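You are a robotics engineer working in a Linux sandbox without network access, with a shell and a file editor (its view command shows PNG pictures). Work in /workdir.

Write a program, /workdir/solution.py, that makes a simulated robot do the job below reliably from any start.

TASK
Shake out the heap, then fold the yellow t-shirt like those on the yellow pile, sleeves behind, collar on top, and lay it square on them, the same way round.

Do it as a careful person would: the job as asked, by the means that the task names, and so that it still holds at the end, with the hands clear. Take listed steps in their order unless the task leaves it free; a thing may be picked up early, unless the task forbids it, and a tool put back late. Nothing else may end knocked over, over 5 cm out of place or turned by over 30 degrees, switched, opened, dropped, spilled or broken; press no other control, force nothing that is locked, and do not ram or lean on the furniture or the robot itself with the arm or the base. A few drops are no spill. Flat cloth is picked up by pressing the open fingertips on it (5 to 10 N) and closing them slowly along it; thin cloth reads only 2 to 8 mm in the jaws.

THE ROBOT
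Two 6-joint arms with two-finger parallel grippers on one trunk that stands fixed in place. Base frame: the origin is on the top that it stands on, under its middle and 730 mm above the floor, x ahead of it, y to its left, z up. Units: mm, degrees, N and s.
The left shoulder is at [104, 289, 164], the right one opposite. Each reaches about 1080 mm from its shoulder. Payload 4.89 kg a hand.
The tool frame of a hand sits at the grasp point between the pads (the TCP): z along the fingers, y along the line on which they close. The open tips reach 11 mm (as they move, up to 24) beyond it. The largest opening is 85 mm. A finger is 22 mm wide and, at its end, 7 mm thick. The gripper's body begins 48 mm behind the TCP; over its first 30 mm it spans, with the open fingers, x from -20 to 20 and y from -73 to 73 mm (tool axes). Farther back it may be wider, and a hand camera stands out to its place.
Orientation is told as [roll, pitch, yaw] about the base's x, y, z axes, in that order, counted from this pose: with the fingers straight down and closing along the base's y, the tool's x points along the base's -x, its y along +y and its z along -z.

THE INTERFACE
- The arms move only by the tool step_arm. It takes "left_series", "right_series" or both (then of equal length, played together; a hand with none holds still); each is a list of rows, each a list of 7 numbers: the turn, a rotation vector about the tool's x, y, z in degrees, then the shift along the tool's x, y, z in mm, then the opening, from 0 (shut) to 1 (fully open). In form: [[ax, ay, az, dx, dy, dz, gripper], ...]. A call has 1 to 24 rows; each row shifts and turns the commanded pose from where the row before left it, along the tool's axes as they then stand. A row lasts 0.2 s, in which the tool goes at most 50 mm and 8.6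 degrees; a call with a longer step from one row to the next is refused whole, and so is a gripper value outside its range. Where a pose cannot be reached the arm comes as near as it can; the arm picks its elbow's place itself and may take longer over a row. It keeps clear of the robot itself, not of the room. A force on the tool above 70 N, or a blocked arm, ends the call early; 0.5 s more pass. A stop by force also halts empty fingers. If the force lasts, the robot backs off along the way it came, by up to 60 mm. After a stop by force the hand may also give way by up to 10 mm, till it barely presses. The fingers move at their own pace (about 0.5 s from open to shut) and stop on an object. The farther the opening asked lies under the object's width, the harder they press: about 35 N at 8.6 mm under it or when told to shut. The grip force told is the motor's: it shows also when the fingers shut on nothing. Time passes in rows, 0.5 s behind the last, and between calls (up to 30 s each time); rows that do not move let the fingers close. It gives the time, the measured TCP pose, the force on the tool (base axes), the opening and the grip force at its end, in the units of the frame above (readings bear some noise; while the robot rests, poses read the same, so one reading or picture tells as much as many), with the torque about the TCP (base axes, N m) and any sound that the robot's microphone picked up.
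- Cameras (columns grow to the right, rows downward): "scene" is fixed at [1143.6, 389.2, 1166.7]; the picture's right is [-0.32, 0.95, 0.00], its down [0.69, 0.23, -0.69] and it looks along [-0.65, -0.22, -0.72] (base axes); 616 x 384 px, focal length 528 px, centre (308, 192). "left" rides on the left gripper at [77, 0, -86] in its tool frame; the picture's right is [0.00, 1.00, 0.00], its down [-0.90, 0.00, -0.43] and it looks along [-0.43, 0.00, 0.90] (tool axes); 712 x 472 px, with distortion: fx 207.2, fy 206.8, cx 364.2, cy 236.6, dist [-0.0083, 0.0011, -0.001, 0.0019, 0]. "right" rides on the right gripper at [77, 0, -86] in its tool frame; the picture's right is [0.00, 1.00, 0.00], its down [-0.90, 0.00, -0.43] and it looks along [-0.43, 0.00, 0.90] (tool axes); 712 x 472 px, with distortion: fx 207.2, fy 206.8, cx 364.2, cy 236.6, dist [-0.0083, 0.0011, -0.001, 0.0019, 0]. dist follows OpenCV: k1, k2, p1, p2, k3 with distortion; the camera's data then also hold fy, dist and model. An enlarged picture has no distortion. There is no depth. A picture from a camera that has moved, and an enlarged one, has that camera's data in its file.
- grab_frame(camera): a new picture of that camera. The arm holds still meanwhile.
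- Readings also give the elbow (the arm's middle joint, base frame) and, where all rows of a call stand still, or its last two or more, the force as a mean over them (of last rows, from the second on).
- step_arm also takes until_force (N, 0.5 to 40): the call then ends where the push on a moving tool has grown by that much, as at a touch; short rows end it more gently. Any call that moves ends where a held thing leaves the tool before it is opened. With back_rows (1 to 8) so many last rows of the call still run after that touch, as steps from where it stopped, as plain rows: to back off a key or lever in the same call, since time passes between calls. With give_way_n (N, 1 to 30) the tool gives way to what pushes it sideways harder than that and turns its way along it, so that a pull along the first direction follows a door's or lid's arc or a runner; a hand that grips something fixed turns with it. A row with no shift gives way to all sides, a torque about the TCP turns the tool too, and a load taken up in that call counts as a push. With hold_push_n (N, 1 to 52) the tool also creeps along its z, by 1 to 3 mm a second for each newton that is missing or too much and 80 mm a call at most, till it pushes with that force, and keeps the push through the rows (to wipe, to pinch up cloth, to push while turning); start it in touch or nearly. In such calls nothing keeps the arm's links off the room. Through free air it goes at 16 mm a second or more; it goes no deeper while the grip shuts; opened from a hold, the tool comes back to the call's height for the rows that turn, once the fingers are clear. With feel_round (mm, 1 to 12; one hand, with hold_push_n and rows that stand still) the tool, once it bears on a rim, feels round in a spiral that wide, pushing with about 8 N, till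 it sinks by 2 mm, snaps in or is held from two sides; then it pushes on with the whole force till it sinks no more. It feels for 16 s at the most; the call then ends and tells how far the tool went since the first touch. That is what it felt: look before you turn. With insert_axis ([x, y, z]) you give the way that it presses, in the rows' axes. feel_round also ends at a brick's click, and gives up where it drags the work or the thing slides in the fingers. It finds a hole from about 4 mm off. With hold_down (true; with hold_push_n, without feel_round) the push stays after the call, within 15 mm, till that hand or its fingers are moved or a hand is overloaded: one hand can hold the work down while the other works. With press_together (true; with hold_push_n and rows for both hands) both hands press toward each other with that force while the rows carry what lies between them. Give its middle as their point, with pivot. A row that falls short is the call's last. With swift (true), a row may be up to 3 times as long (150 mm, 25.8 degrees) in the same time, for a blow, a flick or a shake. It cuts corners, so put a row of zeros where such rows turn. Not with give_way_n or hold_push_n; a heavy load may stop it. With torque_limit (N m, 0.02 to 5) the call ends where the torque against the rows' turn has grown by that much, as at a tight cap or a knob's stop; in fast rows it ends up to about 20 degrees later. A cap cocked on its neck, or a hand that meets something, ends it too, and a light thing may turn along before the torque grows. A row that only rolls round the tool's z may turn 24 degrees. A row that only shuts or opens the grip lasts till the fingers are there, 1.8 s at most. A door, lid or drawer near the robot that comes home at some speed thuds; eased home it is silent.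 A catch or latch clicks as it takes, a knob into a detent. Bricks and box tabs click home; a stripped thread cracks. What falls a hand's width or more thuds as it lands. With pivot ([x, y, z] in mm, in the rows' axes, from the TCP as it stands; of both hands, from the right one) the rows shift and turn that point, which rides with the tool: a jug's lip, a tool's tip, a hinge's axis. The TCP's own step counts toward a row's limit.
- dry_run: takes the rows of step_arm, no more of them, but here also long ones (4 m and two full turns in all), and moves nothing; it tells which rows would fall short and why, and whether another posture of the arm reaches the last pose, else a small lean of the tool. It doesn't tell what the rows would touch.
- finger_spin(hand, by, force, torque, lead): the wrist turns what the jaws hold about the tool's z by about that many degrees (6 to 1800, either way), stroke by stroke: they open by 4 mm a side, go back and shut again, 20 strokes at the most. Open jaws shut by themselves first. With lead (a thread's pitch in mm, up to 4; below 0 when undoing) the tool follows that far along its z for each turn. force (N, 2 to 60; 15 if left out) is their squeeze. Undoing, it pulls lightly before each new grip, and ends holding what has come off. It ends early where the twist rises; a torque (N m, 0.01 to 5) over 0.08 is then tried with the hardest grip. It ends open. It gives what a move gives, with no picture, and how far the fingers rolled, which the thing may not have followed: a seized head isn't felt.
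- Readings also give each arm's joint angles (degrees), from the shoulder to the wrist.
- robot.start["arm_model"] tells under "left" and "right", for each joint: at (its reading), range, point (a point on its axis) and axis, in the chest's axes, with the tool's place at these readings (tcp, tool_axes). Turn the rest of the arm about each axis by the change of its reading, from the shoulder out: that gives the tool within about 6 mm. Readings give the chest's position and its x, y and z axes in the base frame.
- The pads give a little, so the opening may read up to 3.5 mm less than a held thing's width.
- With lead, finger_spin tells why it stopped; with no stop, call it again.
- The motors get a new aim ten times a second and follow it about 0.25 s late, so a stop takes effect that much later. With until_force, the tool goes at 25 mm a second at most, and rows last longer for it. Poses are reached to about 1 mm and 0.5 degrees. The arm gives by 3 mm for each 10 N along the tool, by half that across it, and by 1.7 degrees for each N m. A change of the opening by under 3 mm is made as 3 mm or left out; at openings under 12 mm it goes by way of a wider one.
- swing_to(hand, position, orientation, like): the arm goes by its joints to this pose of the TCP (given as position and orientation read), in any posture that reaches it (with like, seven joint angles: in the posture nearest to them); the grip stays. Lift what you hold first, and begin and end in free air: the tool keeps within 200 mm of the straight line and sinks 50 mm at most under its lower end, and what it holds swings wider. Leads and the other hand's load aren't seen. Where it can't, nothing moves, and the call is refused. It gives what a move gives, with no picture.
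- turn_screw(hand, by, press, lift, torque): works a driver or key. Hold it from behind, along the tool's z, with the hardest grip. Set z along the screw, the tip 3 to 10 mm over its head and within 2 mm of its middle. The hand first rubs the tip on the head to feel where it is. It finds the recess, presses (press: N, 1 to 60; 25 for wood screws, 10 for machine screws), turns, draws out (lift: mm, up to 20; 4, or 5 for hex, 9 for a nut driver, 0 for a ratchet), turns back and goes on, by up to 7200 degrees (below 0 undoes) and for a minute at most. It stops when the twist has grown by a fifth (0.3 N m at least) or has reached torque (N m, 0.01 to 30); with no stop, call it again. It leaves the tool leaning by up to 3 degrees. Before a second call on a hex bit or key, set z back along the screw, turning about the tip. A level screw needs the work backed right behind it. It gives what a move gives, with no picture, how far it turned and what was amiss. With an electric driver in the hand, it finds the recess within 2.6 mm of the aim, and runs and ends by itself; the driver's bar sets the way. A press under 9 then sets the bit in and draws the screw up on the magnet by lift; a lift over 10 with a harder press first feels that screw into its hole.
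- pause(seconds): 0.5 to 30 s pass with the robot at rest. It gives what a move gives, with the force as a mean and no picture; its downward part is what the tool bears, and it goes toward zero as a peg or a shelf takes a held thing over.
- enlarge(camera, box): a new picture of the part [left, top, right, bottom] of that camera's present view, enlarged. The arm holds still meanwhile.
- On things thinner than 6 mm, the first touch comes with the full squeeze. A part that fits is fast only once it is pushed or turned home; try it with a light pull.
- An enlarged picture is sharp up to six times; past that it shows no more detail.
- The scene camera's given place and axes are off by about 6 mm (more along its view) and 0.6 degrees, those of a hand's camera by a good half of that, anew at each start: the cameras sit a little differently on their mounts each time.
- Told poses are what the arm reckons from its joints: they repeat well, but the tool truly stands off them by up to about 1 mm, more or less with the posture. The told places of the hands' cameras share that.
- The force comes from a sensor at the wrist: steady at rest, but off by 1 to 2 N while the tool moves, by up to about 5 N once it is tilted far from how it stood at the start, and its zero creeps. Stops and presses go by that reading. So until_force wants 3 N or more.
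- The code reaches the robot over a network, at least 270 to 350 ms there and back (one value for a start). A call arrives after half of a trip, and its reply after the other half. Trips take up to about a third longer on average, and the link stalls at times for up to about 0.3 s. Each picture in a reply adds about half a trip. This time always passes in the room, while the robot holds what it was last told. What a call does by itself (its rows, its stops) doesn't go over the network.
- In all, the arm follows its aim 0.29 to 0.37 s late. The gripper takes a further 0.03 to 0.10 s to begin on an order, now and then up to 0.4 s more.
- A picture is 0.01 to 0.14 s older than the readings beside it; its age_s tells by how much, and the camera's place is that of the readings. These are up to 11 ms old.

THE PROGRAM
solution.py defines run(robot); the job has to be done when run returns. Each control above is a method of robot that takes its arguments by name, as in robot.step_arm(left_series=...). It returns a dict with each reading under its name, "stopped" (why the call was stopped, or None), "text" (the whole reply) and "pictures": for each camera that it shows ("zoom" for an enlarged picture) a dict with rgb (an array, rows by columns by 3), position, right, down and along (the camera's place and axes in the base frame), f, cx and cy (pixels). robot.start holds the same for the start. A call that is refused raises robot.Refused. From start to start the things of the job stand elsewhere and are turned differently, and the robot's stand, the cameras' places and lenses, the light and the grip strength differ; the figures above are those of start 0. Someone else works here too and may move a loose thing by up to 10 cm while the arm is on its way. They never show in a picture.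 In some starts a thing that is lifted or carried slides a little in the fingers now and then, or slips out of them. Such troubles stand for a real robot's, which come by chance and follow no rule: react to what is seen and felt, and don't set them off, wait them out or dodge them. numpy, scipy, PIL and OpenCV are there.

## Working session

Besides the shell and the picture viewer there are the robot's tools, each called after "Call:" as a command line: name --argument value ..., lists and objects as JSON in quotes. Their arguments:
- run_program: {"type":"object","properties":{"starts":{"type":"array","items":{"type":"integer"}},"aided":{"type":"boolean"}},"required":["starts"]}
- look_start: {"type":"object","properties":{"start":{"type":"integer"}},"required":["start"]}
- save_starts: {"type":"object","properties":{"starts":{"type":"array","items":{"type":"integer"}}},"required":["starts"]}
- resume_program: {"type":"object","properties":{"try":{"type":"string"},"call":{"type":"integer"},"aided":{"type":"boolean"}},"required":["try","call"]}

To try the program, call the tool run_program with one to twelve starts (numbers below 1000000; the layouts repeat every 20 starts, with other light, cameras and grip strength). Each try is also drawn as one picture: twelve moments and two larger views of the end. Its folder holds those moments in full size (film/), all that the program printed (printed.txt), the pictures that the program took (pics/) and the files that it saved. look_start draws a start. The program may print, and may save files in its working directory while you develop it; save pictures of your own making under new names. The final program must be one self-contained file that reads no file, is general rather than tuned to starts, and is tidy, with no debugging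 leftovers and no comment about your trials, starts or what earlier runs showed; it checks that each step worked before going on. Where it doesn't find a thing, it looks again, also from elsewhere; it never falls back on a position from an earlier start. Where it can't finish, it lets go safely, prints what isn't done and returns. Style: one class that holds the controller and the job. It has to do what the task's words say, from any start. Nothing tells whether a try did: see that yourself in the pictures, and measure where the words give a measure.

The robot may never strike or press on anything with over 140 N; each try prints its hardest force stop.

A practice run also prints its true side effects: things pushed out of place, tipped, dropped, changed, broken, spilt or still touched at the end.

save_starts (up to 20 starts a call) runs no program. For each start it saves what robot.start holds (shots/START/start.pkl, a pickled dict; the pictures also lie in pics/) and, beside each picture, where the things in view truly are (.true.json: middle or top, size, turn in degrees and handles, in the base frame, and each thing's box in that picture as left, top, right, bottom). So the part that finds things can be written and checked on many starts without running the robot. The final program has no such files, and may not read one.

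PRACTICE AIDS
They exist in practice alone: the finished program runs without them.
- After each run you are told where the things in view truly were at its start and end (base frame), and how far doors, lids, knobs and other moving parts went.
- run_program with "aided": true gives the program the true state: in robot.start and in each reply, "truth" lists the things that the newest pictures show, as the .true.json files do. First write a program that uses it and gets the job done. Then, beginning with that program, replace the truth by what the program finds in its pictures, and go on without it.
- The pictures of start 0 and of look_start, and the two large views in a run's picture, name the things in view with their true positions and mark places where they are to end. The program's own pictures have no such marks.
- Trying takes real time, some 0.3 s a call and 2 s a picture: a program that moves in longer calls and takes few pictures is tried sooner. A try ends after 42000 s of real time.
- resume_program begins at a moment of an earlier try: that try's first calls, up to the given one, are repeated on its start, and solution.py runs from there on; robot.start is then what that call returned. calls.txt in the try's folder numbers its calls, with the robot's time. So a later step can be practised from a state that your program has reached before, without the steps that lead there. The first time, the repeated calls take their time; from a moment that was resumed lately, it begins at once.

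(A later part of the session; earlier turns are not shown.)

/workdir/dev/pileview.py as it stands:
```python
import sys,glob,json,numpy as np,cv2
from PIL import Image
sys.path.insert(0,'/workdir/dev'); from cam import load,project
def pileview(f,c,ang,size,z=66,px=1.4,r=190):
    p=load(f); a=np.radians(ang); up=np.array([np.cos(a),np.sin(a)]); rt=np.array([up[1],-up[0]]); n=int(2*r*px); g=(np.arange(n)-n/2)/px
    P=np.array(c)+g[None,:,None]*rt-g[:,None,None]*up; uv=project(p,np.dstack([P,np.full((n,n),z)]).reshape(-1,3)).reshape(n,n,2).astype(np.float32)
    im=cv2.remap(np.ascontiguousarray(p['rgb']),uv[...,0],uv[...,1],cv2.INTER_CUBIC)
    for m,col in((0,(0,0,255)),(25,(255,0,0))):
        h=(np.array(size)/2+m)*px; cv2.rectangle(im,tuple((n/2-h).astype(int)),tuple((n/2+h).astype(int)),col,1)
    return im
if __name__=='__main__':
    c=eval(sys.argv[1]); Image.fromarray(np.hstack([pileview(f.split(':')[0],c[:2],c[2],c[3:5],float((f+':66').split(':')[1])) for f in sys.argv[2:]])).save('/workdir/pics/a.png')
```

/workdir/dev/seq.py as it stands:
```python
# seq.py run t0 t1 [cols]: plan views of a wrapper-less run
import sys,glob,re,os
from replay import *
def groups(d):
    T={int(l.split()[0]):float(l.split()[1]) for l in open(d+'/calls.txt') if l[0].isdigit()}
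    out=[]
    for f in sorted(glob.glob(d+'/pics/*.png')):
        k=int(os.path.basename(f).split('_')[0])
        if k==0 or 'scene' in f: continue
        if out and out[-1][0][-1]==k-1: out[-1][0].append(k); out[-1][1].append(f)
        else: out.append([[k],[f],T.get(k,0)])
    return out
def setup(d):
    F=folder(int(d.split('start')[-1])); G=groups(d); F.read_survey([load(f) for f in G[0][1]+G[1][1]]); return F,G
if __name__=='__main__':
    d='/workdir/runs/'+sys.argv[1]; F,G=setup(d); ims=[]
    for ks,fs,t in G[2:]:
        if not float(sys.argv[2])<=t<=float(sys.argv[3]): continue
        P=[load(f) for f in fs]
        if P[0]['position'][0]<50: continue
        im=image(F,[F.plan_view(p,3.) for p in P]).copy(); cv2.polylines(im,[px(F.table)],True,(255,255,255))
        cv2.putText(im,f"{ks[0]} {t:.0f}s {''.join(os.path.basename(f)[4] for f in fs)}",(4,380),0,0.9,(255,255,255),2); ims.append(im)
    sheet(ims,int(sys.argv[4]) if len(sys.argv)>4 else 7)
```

```bash
cd /workdir/dev; python3 res.py 032_start207 032_start201 032_start202 032_start206 032_start212 032_start213 032_start203 032_start204 032_start205 032_start209 032_start219 | sed 's/strip.*packet/packet/'; tail -28 ../runs/032_start200/calls.txt | cut -d' ' -f1,2,4- | tr '\n' ';'; ls ../runs/032_start200/pics | grep png | tail -8
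```

```text
032_start207 134_left.png pile [-204.  512.] -135 [199. 223.] packet [ 155. -130.] 76 [199. 234.] [19. 10.]
032_start201 203_right.png pile [-455. -291.] -45 [196. 223.] packet [ 228. -170.] 90 [204. 226.] [ 7. 18.]
032_start202 143_right.png pile [-336. -174.] -45 [202. 226.] packet [ 230. -150.] 80 [208. 235.] [19.  9.]
032_start206 174_right.png pile [-447. -283.] -33 [202. 226.] packet [ 213. -161.] 98 [211. 227.] [18. 25.]
032_start212 147_right.png pile [-375. -139.] -54 [201. 226.] packet [ 196. -134.] 90 [204. 226.] [10. 30.]
032_start213 129_right.png pile [-438. -278.] -45 [199. 223.] packet [ 224. -169.] 92 [206. 236.] [ 5. 11.]
032_start203 137_right.png pile [-379. -151.] -51 [201. 226.] packet [ 201. -130.] 80 [203. 232.] [12.  5.]
032_start204 283_right.png pile [-457. -289.] -44 [198. 222.] packet [ 230. -152.] 86 [199. 230.] [18.  8.]
032_start205 181_right.png pile [-414. -189.] -46 [200. 224.] packet [ 172. -146.] 79 [200. 220.] [20. 15.]
032_start209 135_left.png pile [-147.  513.] -135 [199. 220.] packet [ 247. -140.] 76 [205. 227.] [14. 14.]
032_start219 208_right.png pile [-452. -285.] -46 [198. 223.] packet [ 234. -166.] 90 [200. 226.] [9. 7.]
77 157.8 step_arm;78 160.6 step_arm;79 166.0 step_arm;80 168.7 step_arm;81 171.3 step_arm;82 173.0 step_arm;83 174.0 step_arm;84 175.7 step_arm;85 176.7 step_arm;86 178.5 step_arm;87 179.4 step_arm;88 181.1 step_arm;89 182.1 step_arm;90 183.8 step_arm;91 184.8 step_arm;92 186.5 step_arm;93 187.4 step_arm;94 189.2 step_arm;95 190.1 step_arm;96 191.9 step_arm;97 192.8 step_arm;98 194.6 step_arm;99 195.7 step_arm;100 197.4 step_arm;101 198.4 step_arm;102 200.6 step_arm;103 202.3 step_arm;104 204.3 step_arm;064_left.png
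065_right.png
074_left.png
075_right.png
084_left.png
085_right.png
093_left.png
094_right.png
```

View /workdir/pics/a.png

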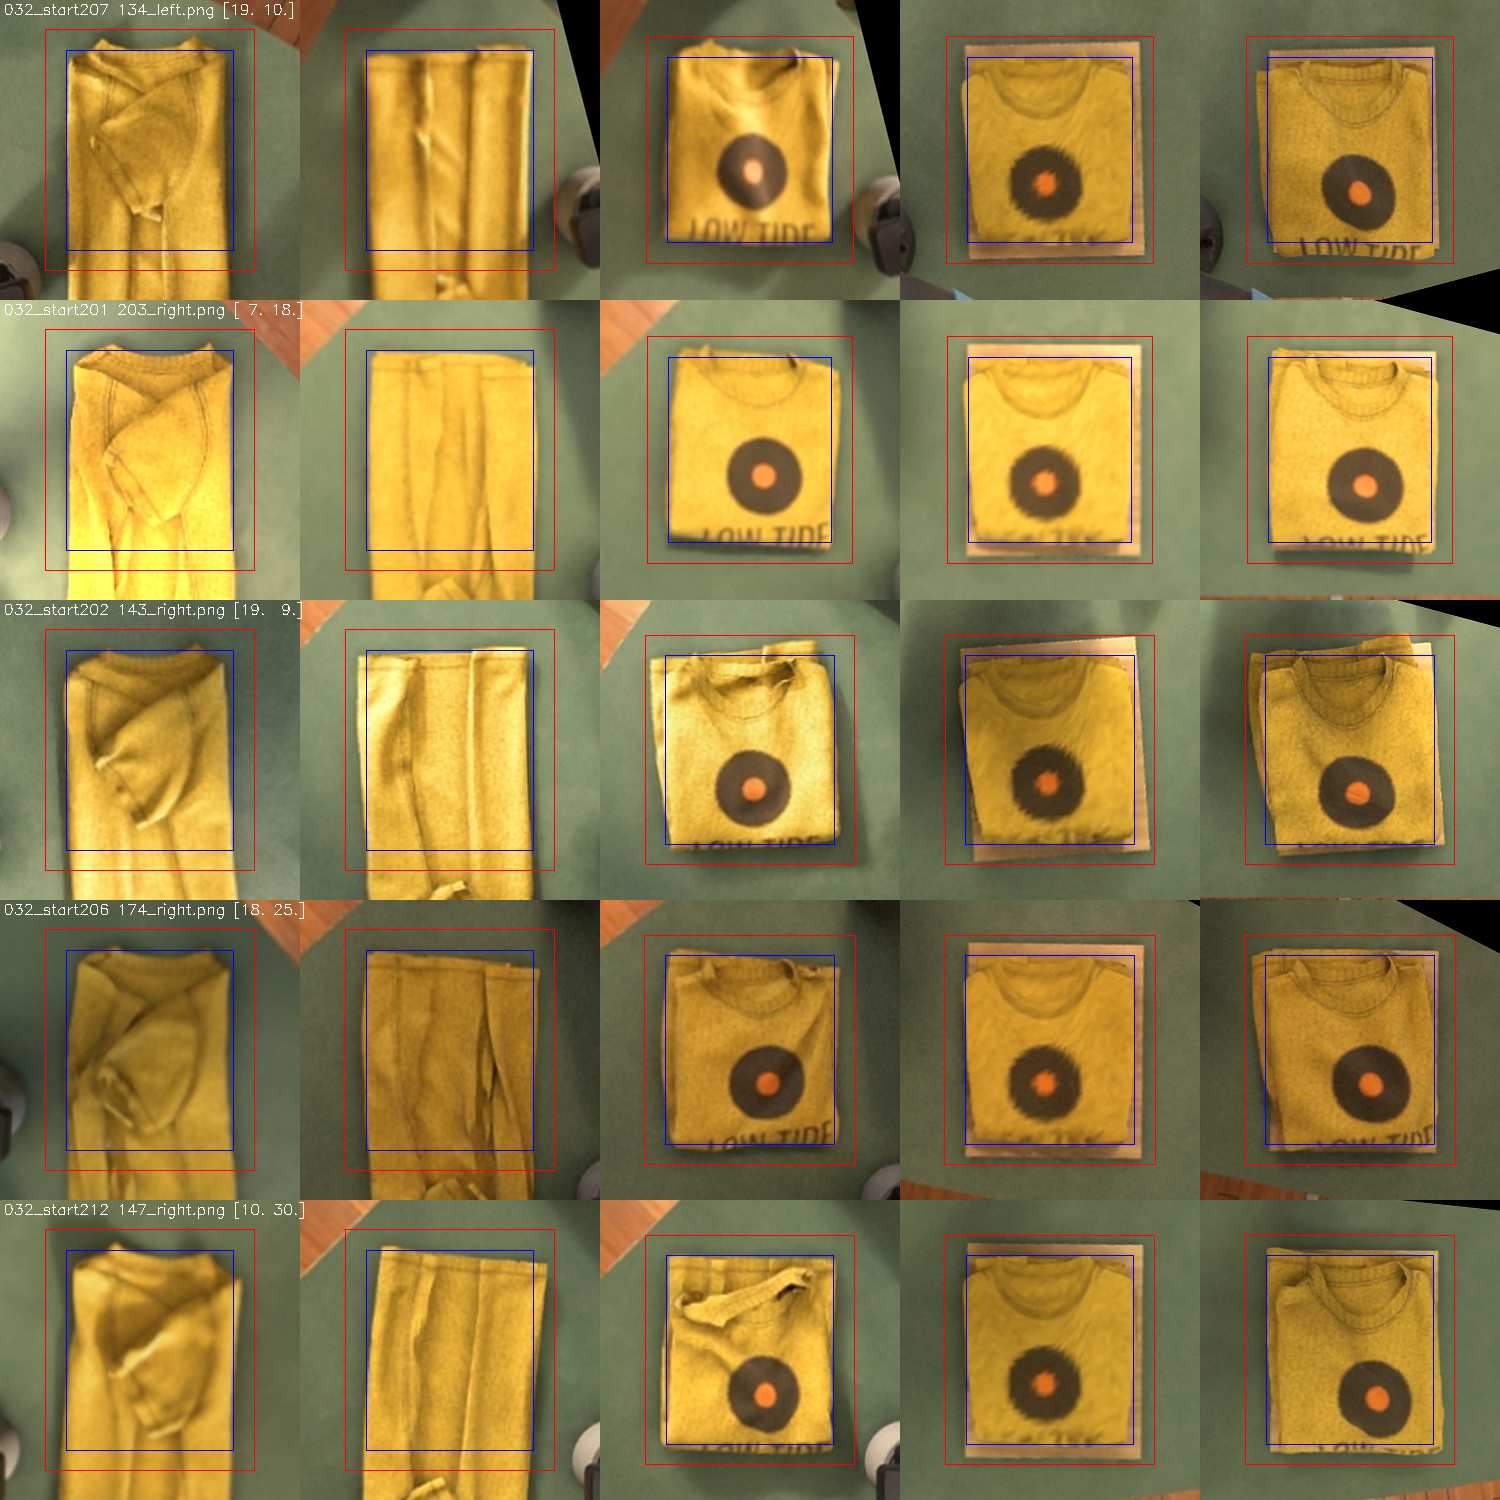

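View /workdir/pics/b.png

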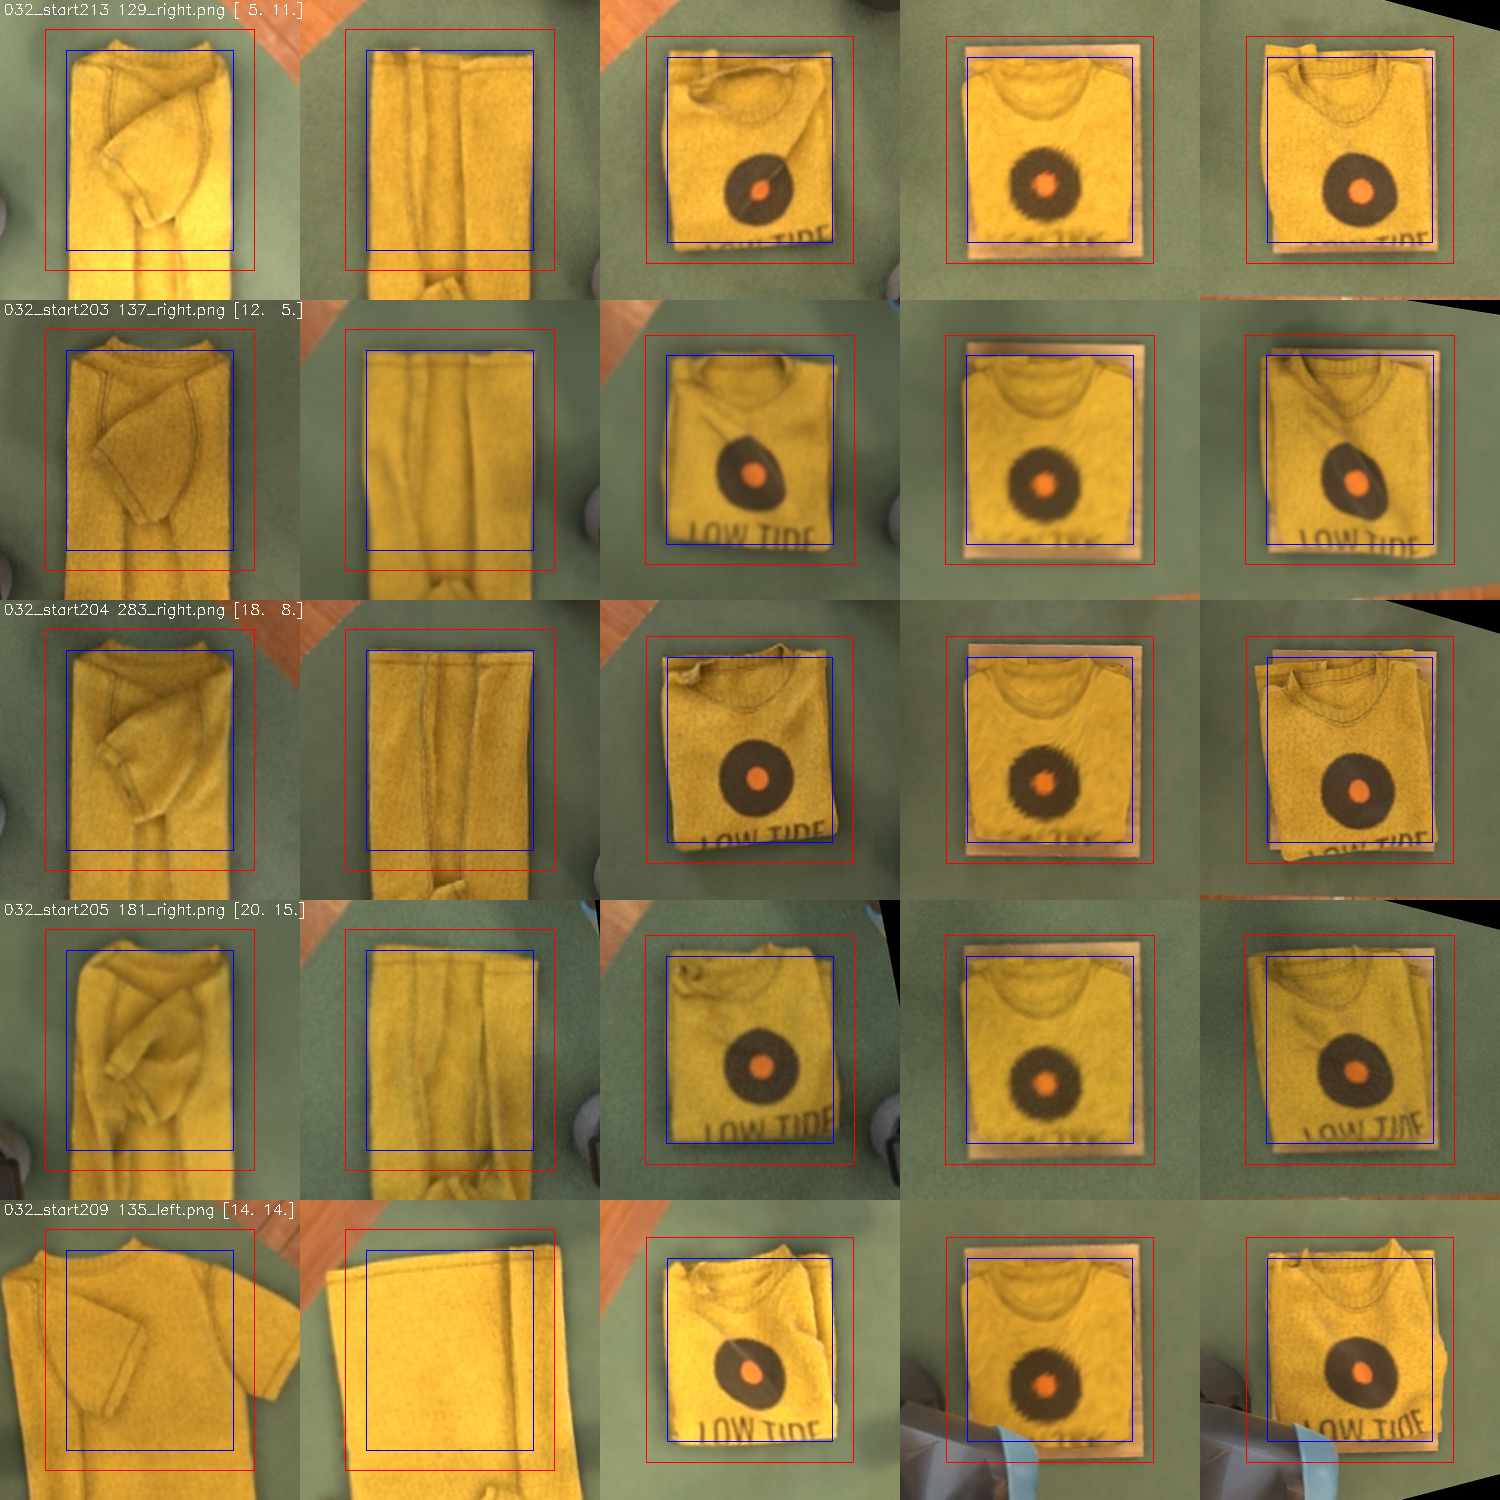

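View /workdir/runs/032_start200/film.png

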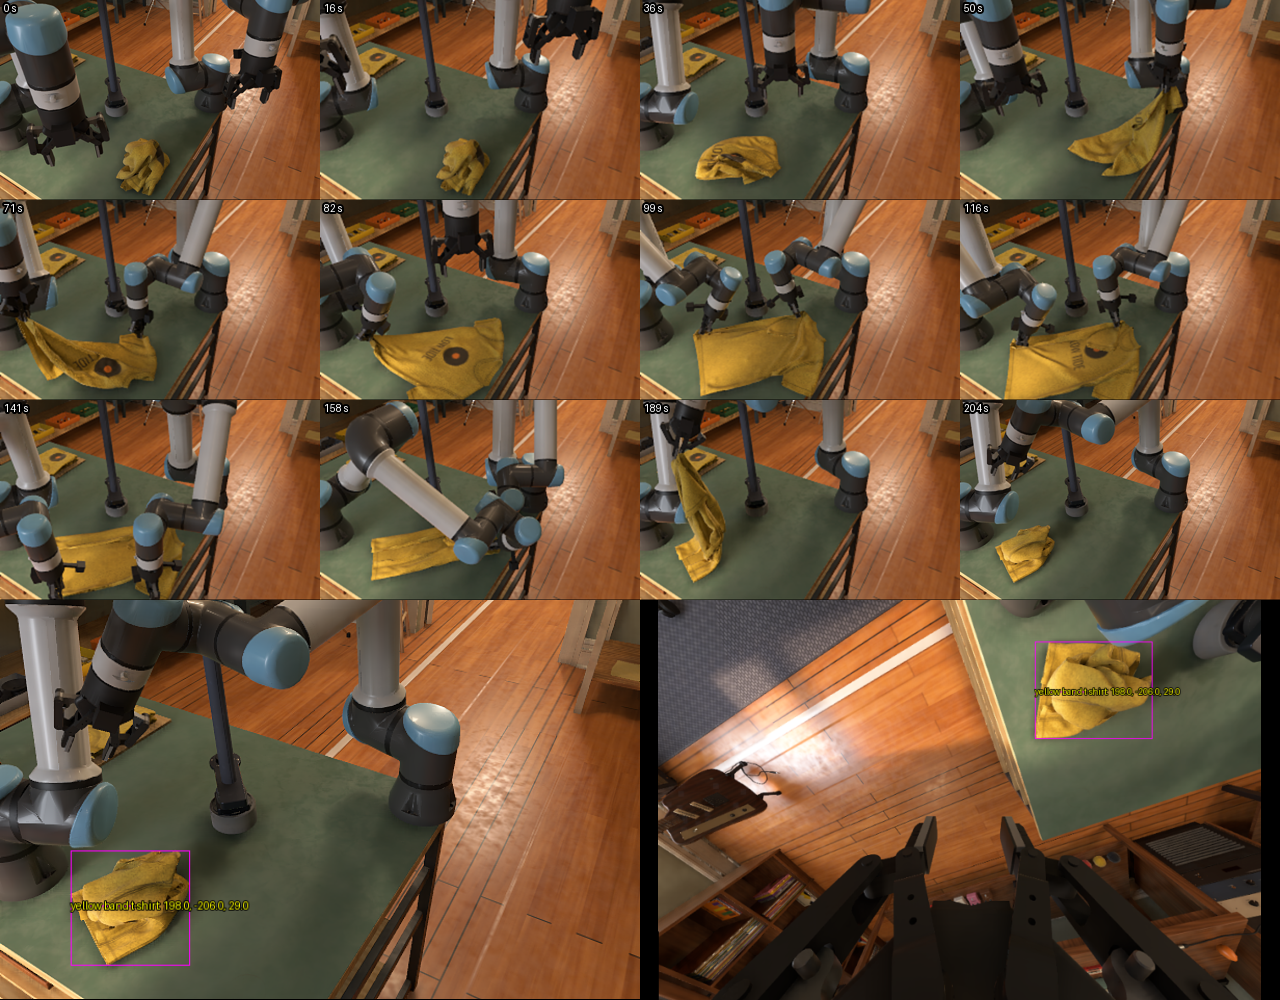

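```bash
cd /workdir; cmp solution.py dev/final_032.py && echo same; wc -l solution.py; cat dev/src/6_fold.py
```

```text
same
1159 solution.py
    # ---- folding

    def far_side(self, turn):
        """The direction across the shirt that leads away from the robot."""
        return heading(turn - SIDE[self.top_hand] * 90.0)

    def on_shirt(self, fit, points):
        """Where points of the shirt lie, given towards its far side and its collar."""
        return placed(np.asarray(points, float) * (SIDE[self.top_hand], 1), *fit)

    def near_fold(self):
        """How far from the shirt's middle line the first side is folded at each hand's end.

        The front rolls towards that crease when the folded shirt is moved, so it lies wide of the half width.
        """
        return {self.top_hand: self.pile[2][0] / 2 + 8.0, self.hem_hand: self.pile[2][0] / 2 + 11.0}

    def turn_over(self, seen, fits, folds):
        """Lifts the shirt along a line on its far side and lays it on its other face, with that side folded in on top."""
        top = self.on_shirt(fits[self.top_hand], (folds[self.top_hand], HALF_LENGTH - 26))
        hem = self.on_shirt(fits[self.hem_hand], (folds[self.hem_hand], -HALF_LENGTH))
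        along = unit(top - hem)
        top, hem = (self.edge_along(seen, end, out) if self.on_table(end) > 5 else end for end, out in ((top, along), (hem, -along)))
        outward, ridges = self.far_side(bearing(along)), {}
        for hand, edge, inward in ((self.hem_hand, hem + 26.0 * along, along), (self.top_hand, top - 32.0 * along, -along)):
            ridges[hand] = max((edge + by * inward for by in range(0, 100, 6)), key=lambda p: min(self.on_table(p + PINCH_GAP / 2 * outward), 14.0))
        span, goal = np.linalg.norm(ridges["left"] - ridges["right"]), self.far_side(self.turn)
        end = self.middle + (33.0 - self.pile[2][0] / 2) * goal + ((ridges[self.hem_hand] - hem) @ along - HALF_LENGTH) * heading(self.turn)

        def routes(width):
            return {h: self.way_down(end + up * heading(self.turn), goal, SLEEVE + folds[h]) for h, up in ((self.hem_hand, 0.0), (self.top_hand, width))}

        spin = wrap(self.turn - bearing(along))
        if not self.pinch({h: (ridges[h] - PINCH_GAP / 2 * outward, outward, routes(span)[h]) for h in HANDS}, spin=spin):
            return False
        pleated = np.linalg.norm(top - hem) < 2 * HALF_LENGTH - 52
        self.lay(routes(self.spread(span, 400.0) if pleated else span + 9.0), {h: spin for h in HANDS}, -goal)
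        return True

    def near_crease(self, seen, fits):
        """The near edge's point at each hand's end, how far it lies outside its fold line there, and how much it bows."""
        points, errors = {}, {}
        for hand, along in ((self.top_hand, HALF_LENGTH - 75), (self.hem_hand, 30 - HALF_LENGTH)):
            due, outward = self.on_shirt(fits[hand], (-self.near_fold()[hand], along)), -self.far_side(fits[hand][1])
            points[hand] = self.edge_along(seen, due, outward)
            errors[hand] = (points[hand] - due) @ outward
        chord = np.linspace(*points.values(), 7)[1:-1]
        return points, errors, max(np.linalg.norm(self.edge_along(seen, point, outward) - point) for point in chord)

    def fold_far_side(self, seen, fits):
        """Folds the far side in by its cuff and its hem, to the pile's width; narrower at the shoulders, which spread later."""
        near, errors, _ = self.near_crease(seen, fits)
        outward = self.far_side(bearing(near[self.top_hand] - near[self.hem_hand]))
        widths = {self.top_hand: self.pile[2][0] - 12.0 + 0.5 * errors[self.top_hand], self.hem_hand: self.pile[2][0] - 4.0 + 0.2 * errors[self.hem_hand]}
        line = [near[h] + width * outward for h, width in widths.items()]
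        outward, plan = self.far_side(bearing(line[0] - line[1])), {}
        edges = {
            self.hem_hand: [(HALF_WIDTH, up - HALF_LENGTH) for up in range(26, 130, 10)],
            self.top_hand: np.linspace((246, HALF_LENGTH - 150), (218, HALF_LENGTH - 196), 6),
        }
        for hand, points in edges.items():
            spots = [self.edge_along(seen, point, outward) - 30.0 * outward for point in self.on_shirt(fits[hand], points)]
            spot = max(spots, key=lambda p: min(self.on_table(p + PINCH_GAP * outward), 14.0))
            spot = self.off_edge(spot + PINCH_GAP / 2 * outward, outward) - PINCH_GAP / 2 * outward
            flap = (spot - line[0]) @ outward - 4.0
            way = [(0.15 * flap, 16 + 0.3 * flap), (0.55 * flap, 16 + 0.6 * flap), (1.1 * flap, 14 + 0.62 * flap), (1.65 * flap - 3, 16 + 0.35 * flap), (2 * flap - 8, 17.0)]
            plan[hand] = (spot, outward, [at(spot - back * outward, z) for back, z in way])
        if not self.pinch(plan):
            return False
        self.move({h: self.carried(h, plan[h][2]) for h in HANDS}, 40.0)
        self.release({h: -outward for h in HANDS})
        return True

    def look_down(self, height=3.0):
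        """Looks at the front of the table with both hands."""
        self.move(self.to_look([h for h in HANDS if self.pose[h][2] < 440]))
        return self.look(HANDS, height)

    def fold_sides(self):
        """Turns the shirt over till it lies face down with the near side folded in, then folds the far side in.

        It takes two turns at least to smooth both layers. The crease comes out a little wide
        of the line along which the shirt was lifted; that drift is made up for.
        """
        side = SIDE[self.top_hand]
        widths = np.append(np.arange(76.0, 175.0, 8.0), [200.0, 230.0, 259.0])
        shapes = [creased(SHIRT, np.array([-side * width, 0.0]), np.array([-side, 0.0])) for width in widths]
        ends = {self.top_hand: ((side * 130, HALF_LENGTH - 90), 150), self.hem_hand: ((side * 130, 40 - HALF_LENGTH), 120)}
        turned_from, aim, drift = None, None, 10.0
        for turns in range(7):
            seen, views = self.look_down()
            k, middle, turn, amiss = self.match(seen, shapes, self.turn + np.arange(-18.0, 19.0, 9.0))
            if amiss > 0.3:
                raise Setback("the shirt does not lie open")
            fits = {h: self.local_fit(seen, shapes[k], middle, turn, *ends[h]) for h in HANDS}
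            _, errors, bow = self.near_crease(seen, fits)
            if aim:
                drift = (drift + np.clip(np.mean([self.near_fold()[h] + errors[h] - aim[h] for h in HANDS]), -4.0, 26.0)) / 2
            face, aim = "front" if turned_from == "back" or self.shows_print(seen, views) else "back", None
            flaws = [180 * amiss, bow, *map(abs, errors.values()), 0.6 * abs((middle - self.middle) @ heading(self.turn))]
            if face == "back" and turned_from == "front" and turns > 1 and max(flaws) < self.lenience * (17 + 2 * turns):
                if self.fold_far_side(seen, fits):
                    return
                continue
            final = face == "front" and errors[self.top_hand] > -40
            folds = {h: (width if final else 124.0) - drift for h, width in self.near_fold().items()}
            if self.turn_over(seen, fits, folds):
                turned_from, aim = "front" if final else "back" if face == "back" else None, folds
        raise Setback("the sides could not be folded in")

    def seen_box(self, seen, turn):
        """Middle, lengthwise direction and (width, length) of the folded cloth, whose length lies about along `turn`."""
        middle, angle, size = outline_box(GRID[seen > 0])
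        if (np.abs((GRID[seen > 0] - middle) @ np.array([heading(angle), heading(angle + 90.0)]).T) - size / 2).max() > 17 * self.lenience:
            raise Setback("some of the cloth sticks out of the fold")
        k = max(range(4), key=lambda quarter: heading(angle + 90 * quarter) @ heading(turn))
        return middle, heading(angle + 90 * k), size if k % 2 else size[::-1]

    def fold_in_half(self):
        """Lays the shoulders on the hem; where they cannot be had at their edge, it takes them farther in."""
        for depth in (29.0, 41.0, 53.0):
            seen, _ = self.look_down(6.0)
            middle, along, (width, length) = self.seen_box(seen, self.turn)
            if abs(width + 8.0 - self.pile[2][0]) > 28 * self.lenience or length < 420:
                raise Setback("the sides are not folded in")
            top, hem = (np.mean([self.edge_along(seen, middle + end * along + 90.0 * out, out) for out in np.outer((1, -1), across(along))], axis=0) for end in (170.0, -170.0))
            grips = []
            for beside in np.outer((-70.0, 70.0), across(along)):
                line = top + beside + 60.0 * along
                spot = line + along * ((self.edge_along(seen, line + 8.0 * self.far_side(self.turn), along) - line) @ along - depth)
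                goal = hem + beside - along * ((spot - top) @ along + 10.0)
                span = np.linalg.norm(goal - spot)
                arc = ((0.03, 0.08), (0.2, 0.26), (0.5, 0.36), (0.78, 0.24), (0.95, 0.08), (1.0, 0.0))
                way = [at(spot + (goal - spot) * share, 20 + span * rise) for share, rise in arc]
                grips.append((spot, along, way + [at(goal - 40.0 * along, z) for z in (22.0, 100.0)]))
            try:
                plan = self.pinch(dict(zip(HANDS, grips)), dict(zip(HANDS, grips[::-1])), scoop=4.0)
            except Setback:
                continue
            if plan:
                self.move({h: self.carried(h, plan[h][2][:len(arc) - 1]) for h in HANDS}, 48.0)
                self.play(self.steer({h: self.carried(h, [plan[h][2][len(arc) - 1]]) for h in HANDS})[0])
                return self.release({h: -along for h in HANDS})
        raise Setback("the shoulders could not be pinched")

    # ---- onto the pile

    def swing_route(self, middle, along, inset):
        """Ways of the crease's corners that swing the folded shirt before the gap between the mast and the carrier's foot."""
        way = self.lane - self.corner * bearing(inset + (15.0, 0.0))
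        start, end = middle - 60.0 * along, self.gate - 145.0 * heading(self.lane) - 60.0 * heading(way)
        shares = np.linspace(0, 1, 8)
        turns = wrap(way - bearing(along)) * shares ** (1 + np.linalg.norm(end - start) / 120)
        corners = {self.carrier: (-self.corner * inset[1], inset[0] + 60.0), OTHER[self.carrier]: (self.corner * inset[1], inset[0] + 60.0)}
        return {h: [at(placed(corner, start + (end - start) * share, bearing(along) + turn), 22.0) for share, turn in zip(shares, turns)] for h, corner in corners.items()}, turns

    def tow_route(self, inset):
        """Points for the hand that draws the shirt by a corner onto the pile, and the shirt's heading at each.

        The shirt follows like a trailer, its weight nearer the collar; the hand leads so that its middle runs on a smooth curve.
        """
        centre, collar, _ = self.pile
        last = heading(collar + 180.0 + self.corner * bearing(inset + (36.0, 0.0)))
        goal = centre - (inset[0] + 4.0) * heading(collar) - self.corner * inset[1] * across(heading(collar)) + 8.0 * last
        tail, first = 1.04 * np.linalg.norm(inset), heading(self.lane)
        pull = np.linalg.norm(goal - tail * last - self.gate) / 3
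        knots = np.array([self.gate, self.gate + pull * first, goal - (tail + pull) * last, goal - tail * last])
        track = [(self.gate - back * first, first) for back in (150.0, 75.0)]
        for t in np.linspace(0, 1, 9):
            point = np.array([(1 - t) ** 3, 3 * t * (1 - t) ** 2, 3 * t * t * (1 - t), t ** 3]) @ knots
            track.append((point, unit(np.array([(1 - t) ** 2, 2 * t * (1 - t), t * t]) @ np.diff(knots, axis=0))))
        tips = [point + tail * tangent for point, tangent in track]
        heights = np.interp(np.linalg.norm(tips - goal, axis=1), [0, 60, 125, 200, 300, 400], PILE_HEIGHT + np.array([22, 58, 90, 90, 55, -25]))
        return list(np.column_stack([tips, heights])), [wrap(bearing(tangent) - self.lane) for _, tangent in track]

    def lay_on_pile(self):
        """Swings the folded shirt round by its crease, then draws it by one corner up onto the pile; returns its size."""
        hand, helper = self.carrier, OTHER[self.carrier]
        for _ in range(3):
            middle, along, size = self.seen_box(self.look_down(15.0)[0], self.turn)
            if np.abs(size - self.pile[2]).max() > 26 * self.lenience:
                raise Setback("the shirt is not folded to the pile's size")
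            inset = size[::-1] / 2 - (32.0, 22.0)
            (swing, turns), (tow, bends) = self.swing_route(middle, along, inset), self.tow_route(inset)
            later = {hand: [swing[hand][-1]] * 2 + tow, helper: [swing[helper][-1] + 80 * UP, self.rest_pose(helper)[:3]]}
            if self.pinch({h: (swing[h][0][:2], along, swing[h] + later[h]) for h in HANDS}, spin=[*turns, *(turns[-1] + [0, 0, *bends])], height=16.0, scoop=9.0):
                self.move({h: self.carried(h, swing[h], turns) for h in HANDS}, 20.0)
                self.step_off({helper: 0.3 * heading(bearing(along) + turns[-1])})
                self.move({helper: [self.rest_pose(helper)]})
                self.move({hand: self.carried(hand, tow, bends)}, 36.0)
                self.step_off({hand: -heading(self.pile[1])})
                return size
        raise Setback("the folded shirt could not be pinched")

    def look_at_pile(self):
        """Measures the pile again, in case it has been moved."""
        hand, rear = self.carrier, self.rear_pose(self.carrier)
        self.move({hand: self.round_mast(hand, self.pose[hand], rear)})
        self.pile = self.measure_pile(self.pile[0])
        self.move({hand: [rear]})
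        self.move(self.to_look([hand]))
        if not self.pile:
            self.look_round(60.0)

    def misfit(self, size):
        """How far the edges of the shirt of this size lie off the pile's, and how far its print lies off its place."""
        centre, collar, due = self.pile
        self.move({self.carrier: [self.view_over(self.carrier, centre, 420.0)]})
        found = self.top_shirt(self.plan_view(self.picture(self.carrier), PILE_HEIGHT + 14), centre)
        if not found:
            raise Setback("the shirt does not show its front on the pile")
        axes = np.array([across(heading(collar)), heading(collar)]).T
        cloth = (GRID[found[0]] - centre) @ axes
        overhang = np.maximum(cloth.max(0) - (0.0, COLLAR_TIPS), -cloth.min(0)) - due / 2
        return (overhang + 0.5 * np.maximum(due - size, 0)).max(), np.abs((found[1] - centre) @ axes + (0.0, DISC_BELOW)).max()

    # ---- the job

    def fetch(self):
        """Takes hold of the shirt where it lies behind the mast or on the pile."""
        hand, centre = self.carrier, self.pile[0]
        self.move({OTHER[hand]: [self.rest_pose(OTHER[hand])], hand: self.round_mast(hand, self.pose[hand], self.rear_pose(hand))})
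        self.move({hand: [self.view_over(hand, (self.gate + centre) / 2, 560.0)]})
        yellow = self.colours(self.plan_view(self.picture(hand), 30.0))[0] & (stamp([self.table]) > 0)
        beside = patches(yellow & (np.linalg.norm(GRID - centre, axis=-1) > 185))
        spot, height = (innermost(beside[0]), 16.0) if beside else (centre + 20.0 * unit(centre - self.base[hand]), PILE_HEIGHT + 22)
        if not self.pinch(*({hand: (spot, heading(angle), [at(spot, 250.0)])} for angle in (0.0, 90.0)), height=height):
            raise Setback("the shirt could not be taken up again")

    def start_over(self):
        """From any state to the shirt lying on the front of the table, with both hands above it."""
        holding = [h for h in HANDS if self.holds(h)][:1]
        self.raise_hands([h for h in HANDS if h not in holding])
        if not holding:
            self.move(self.to_look(HANDS))
            if not self.pile:
                return
            try:
                if GRID[self.look(HANDS, 20.0)[0] > 0].mean(0)[0] > 110:
                    return
            except Setback:
                pass
            self.fetch()
        hand = (holding + [self.carrier])[0]
        self.move({OTHER[hand]: [self.rest_pose(OTHER[hand])], hand: self.carried(hand, [at(self.pose[hand], max(self.pose[hand][2], 400.0))])}, 80.0)
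        front = self.stance(hand, np.array([290.0, 0.0, 520.0]), -SIDE[hand] * 45)
        self.move({hand: self.round_mast(hand, self.pose[hand], front) + [shifted(front, (0, SIDE[hand] * 60), -430)]}, 80.0)
        self.move(self.let_go({hand: (0, 0)}))
        self.move(self.to_look(HANDS))

    def attempt(self, number):
        """One go at the whole job."""
        if number:
            self.start_over()
        if not self.pile:
            self.look_round(50.0 * (number % 3))
        self.choose_layout()
        self.open_out()
        self.fold_sides()
        self.fold_in_half()
        self.look_at_pile()
        edges, offset = self.misfit(self.lay_on_pile())
        if edges > 22.5 or offset > 31:
            raise Setback(f"the shirt lies up to {max(edges, offset):.0f} mm off square on the pile")

    def run(self):
        """Does the job, beginning anew with the shirt wherever a step's check fails."""
        begun = self.now["t"]
        for number in range(12):
            try:
                self.attempt(number)
                return print("Done: the shirt lies folded on the pile.")
            except (Setback, self.robot.Refused) as setback:
                print(f"Setback: {setback}.")
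            if self.now["t"] - begun > TIME_LIMIT:
                break
            self.lenience = 1.0 + (self.now["t"] - begun) / 3000.0
        self.set_down()
        print("Not done: the shirt does not lie neatly folded and square on the pile.")

    def set_down(self):
        """Lowers what a hand still holds, lets go and lifts the hands clear."""
        try:
            for hand in filter(self.holds, HANDS):
                self.play(self.steer({hand: self.carried(hand, [at(self.pose[hand], 120.0)])})[0])
            self.raise_hands(HANDS)
        except self.robot.Refused as refusal:
            print(f"The hands could not be lifted clear: {refusal}")
```

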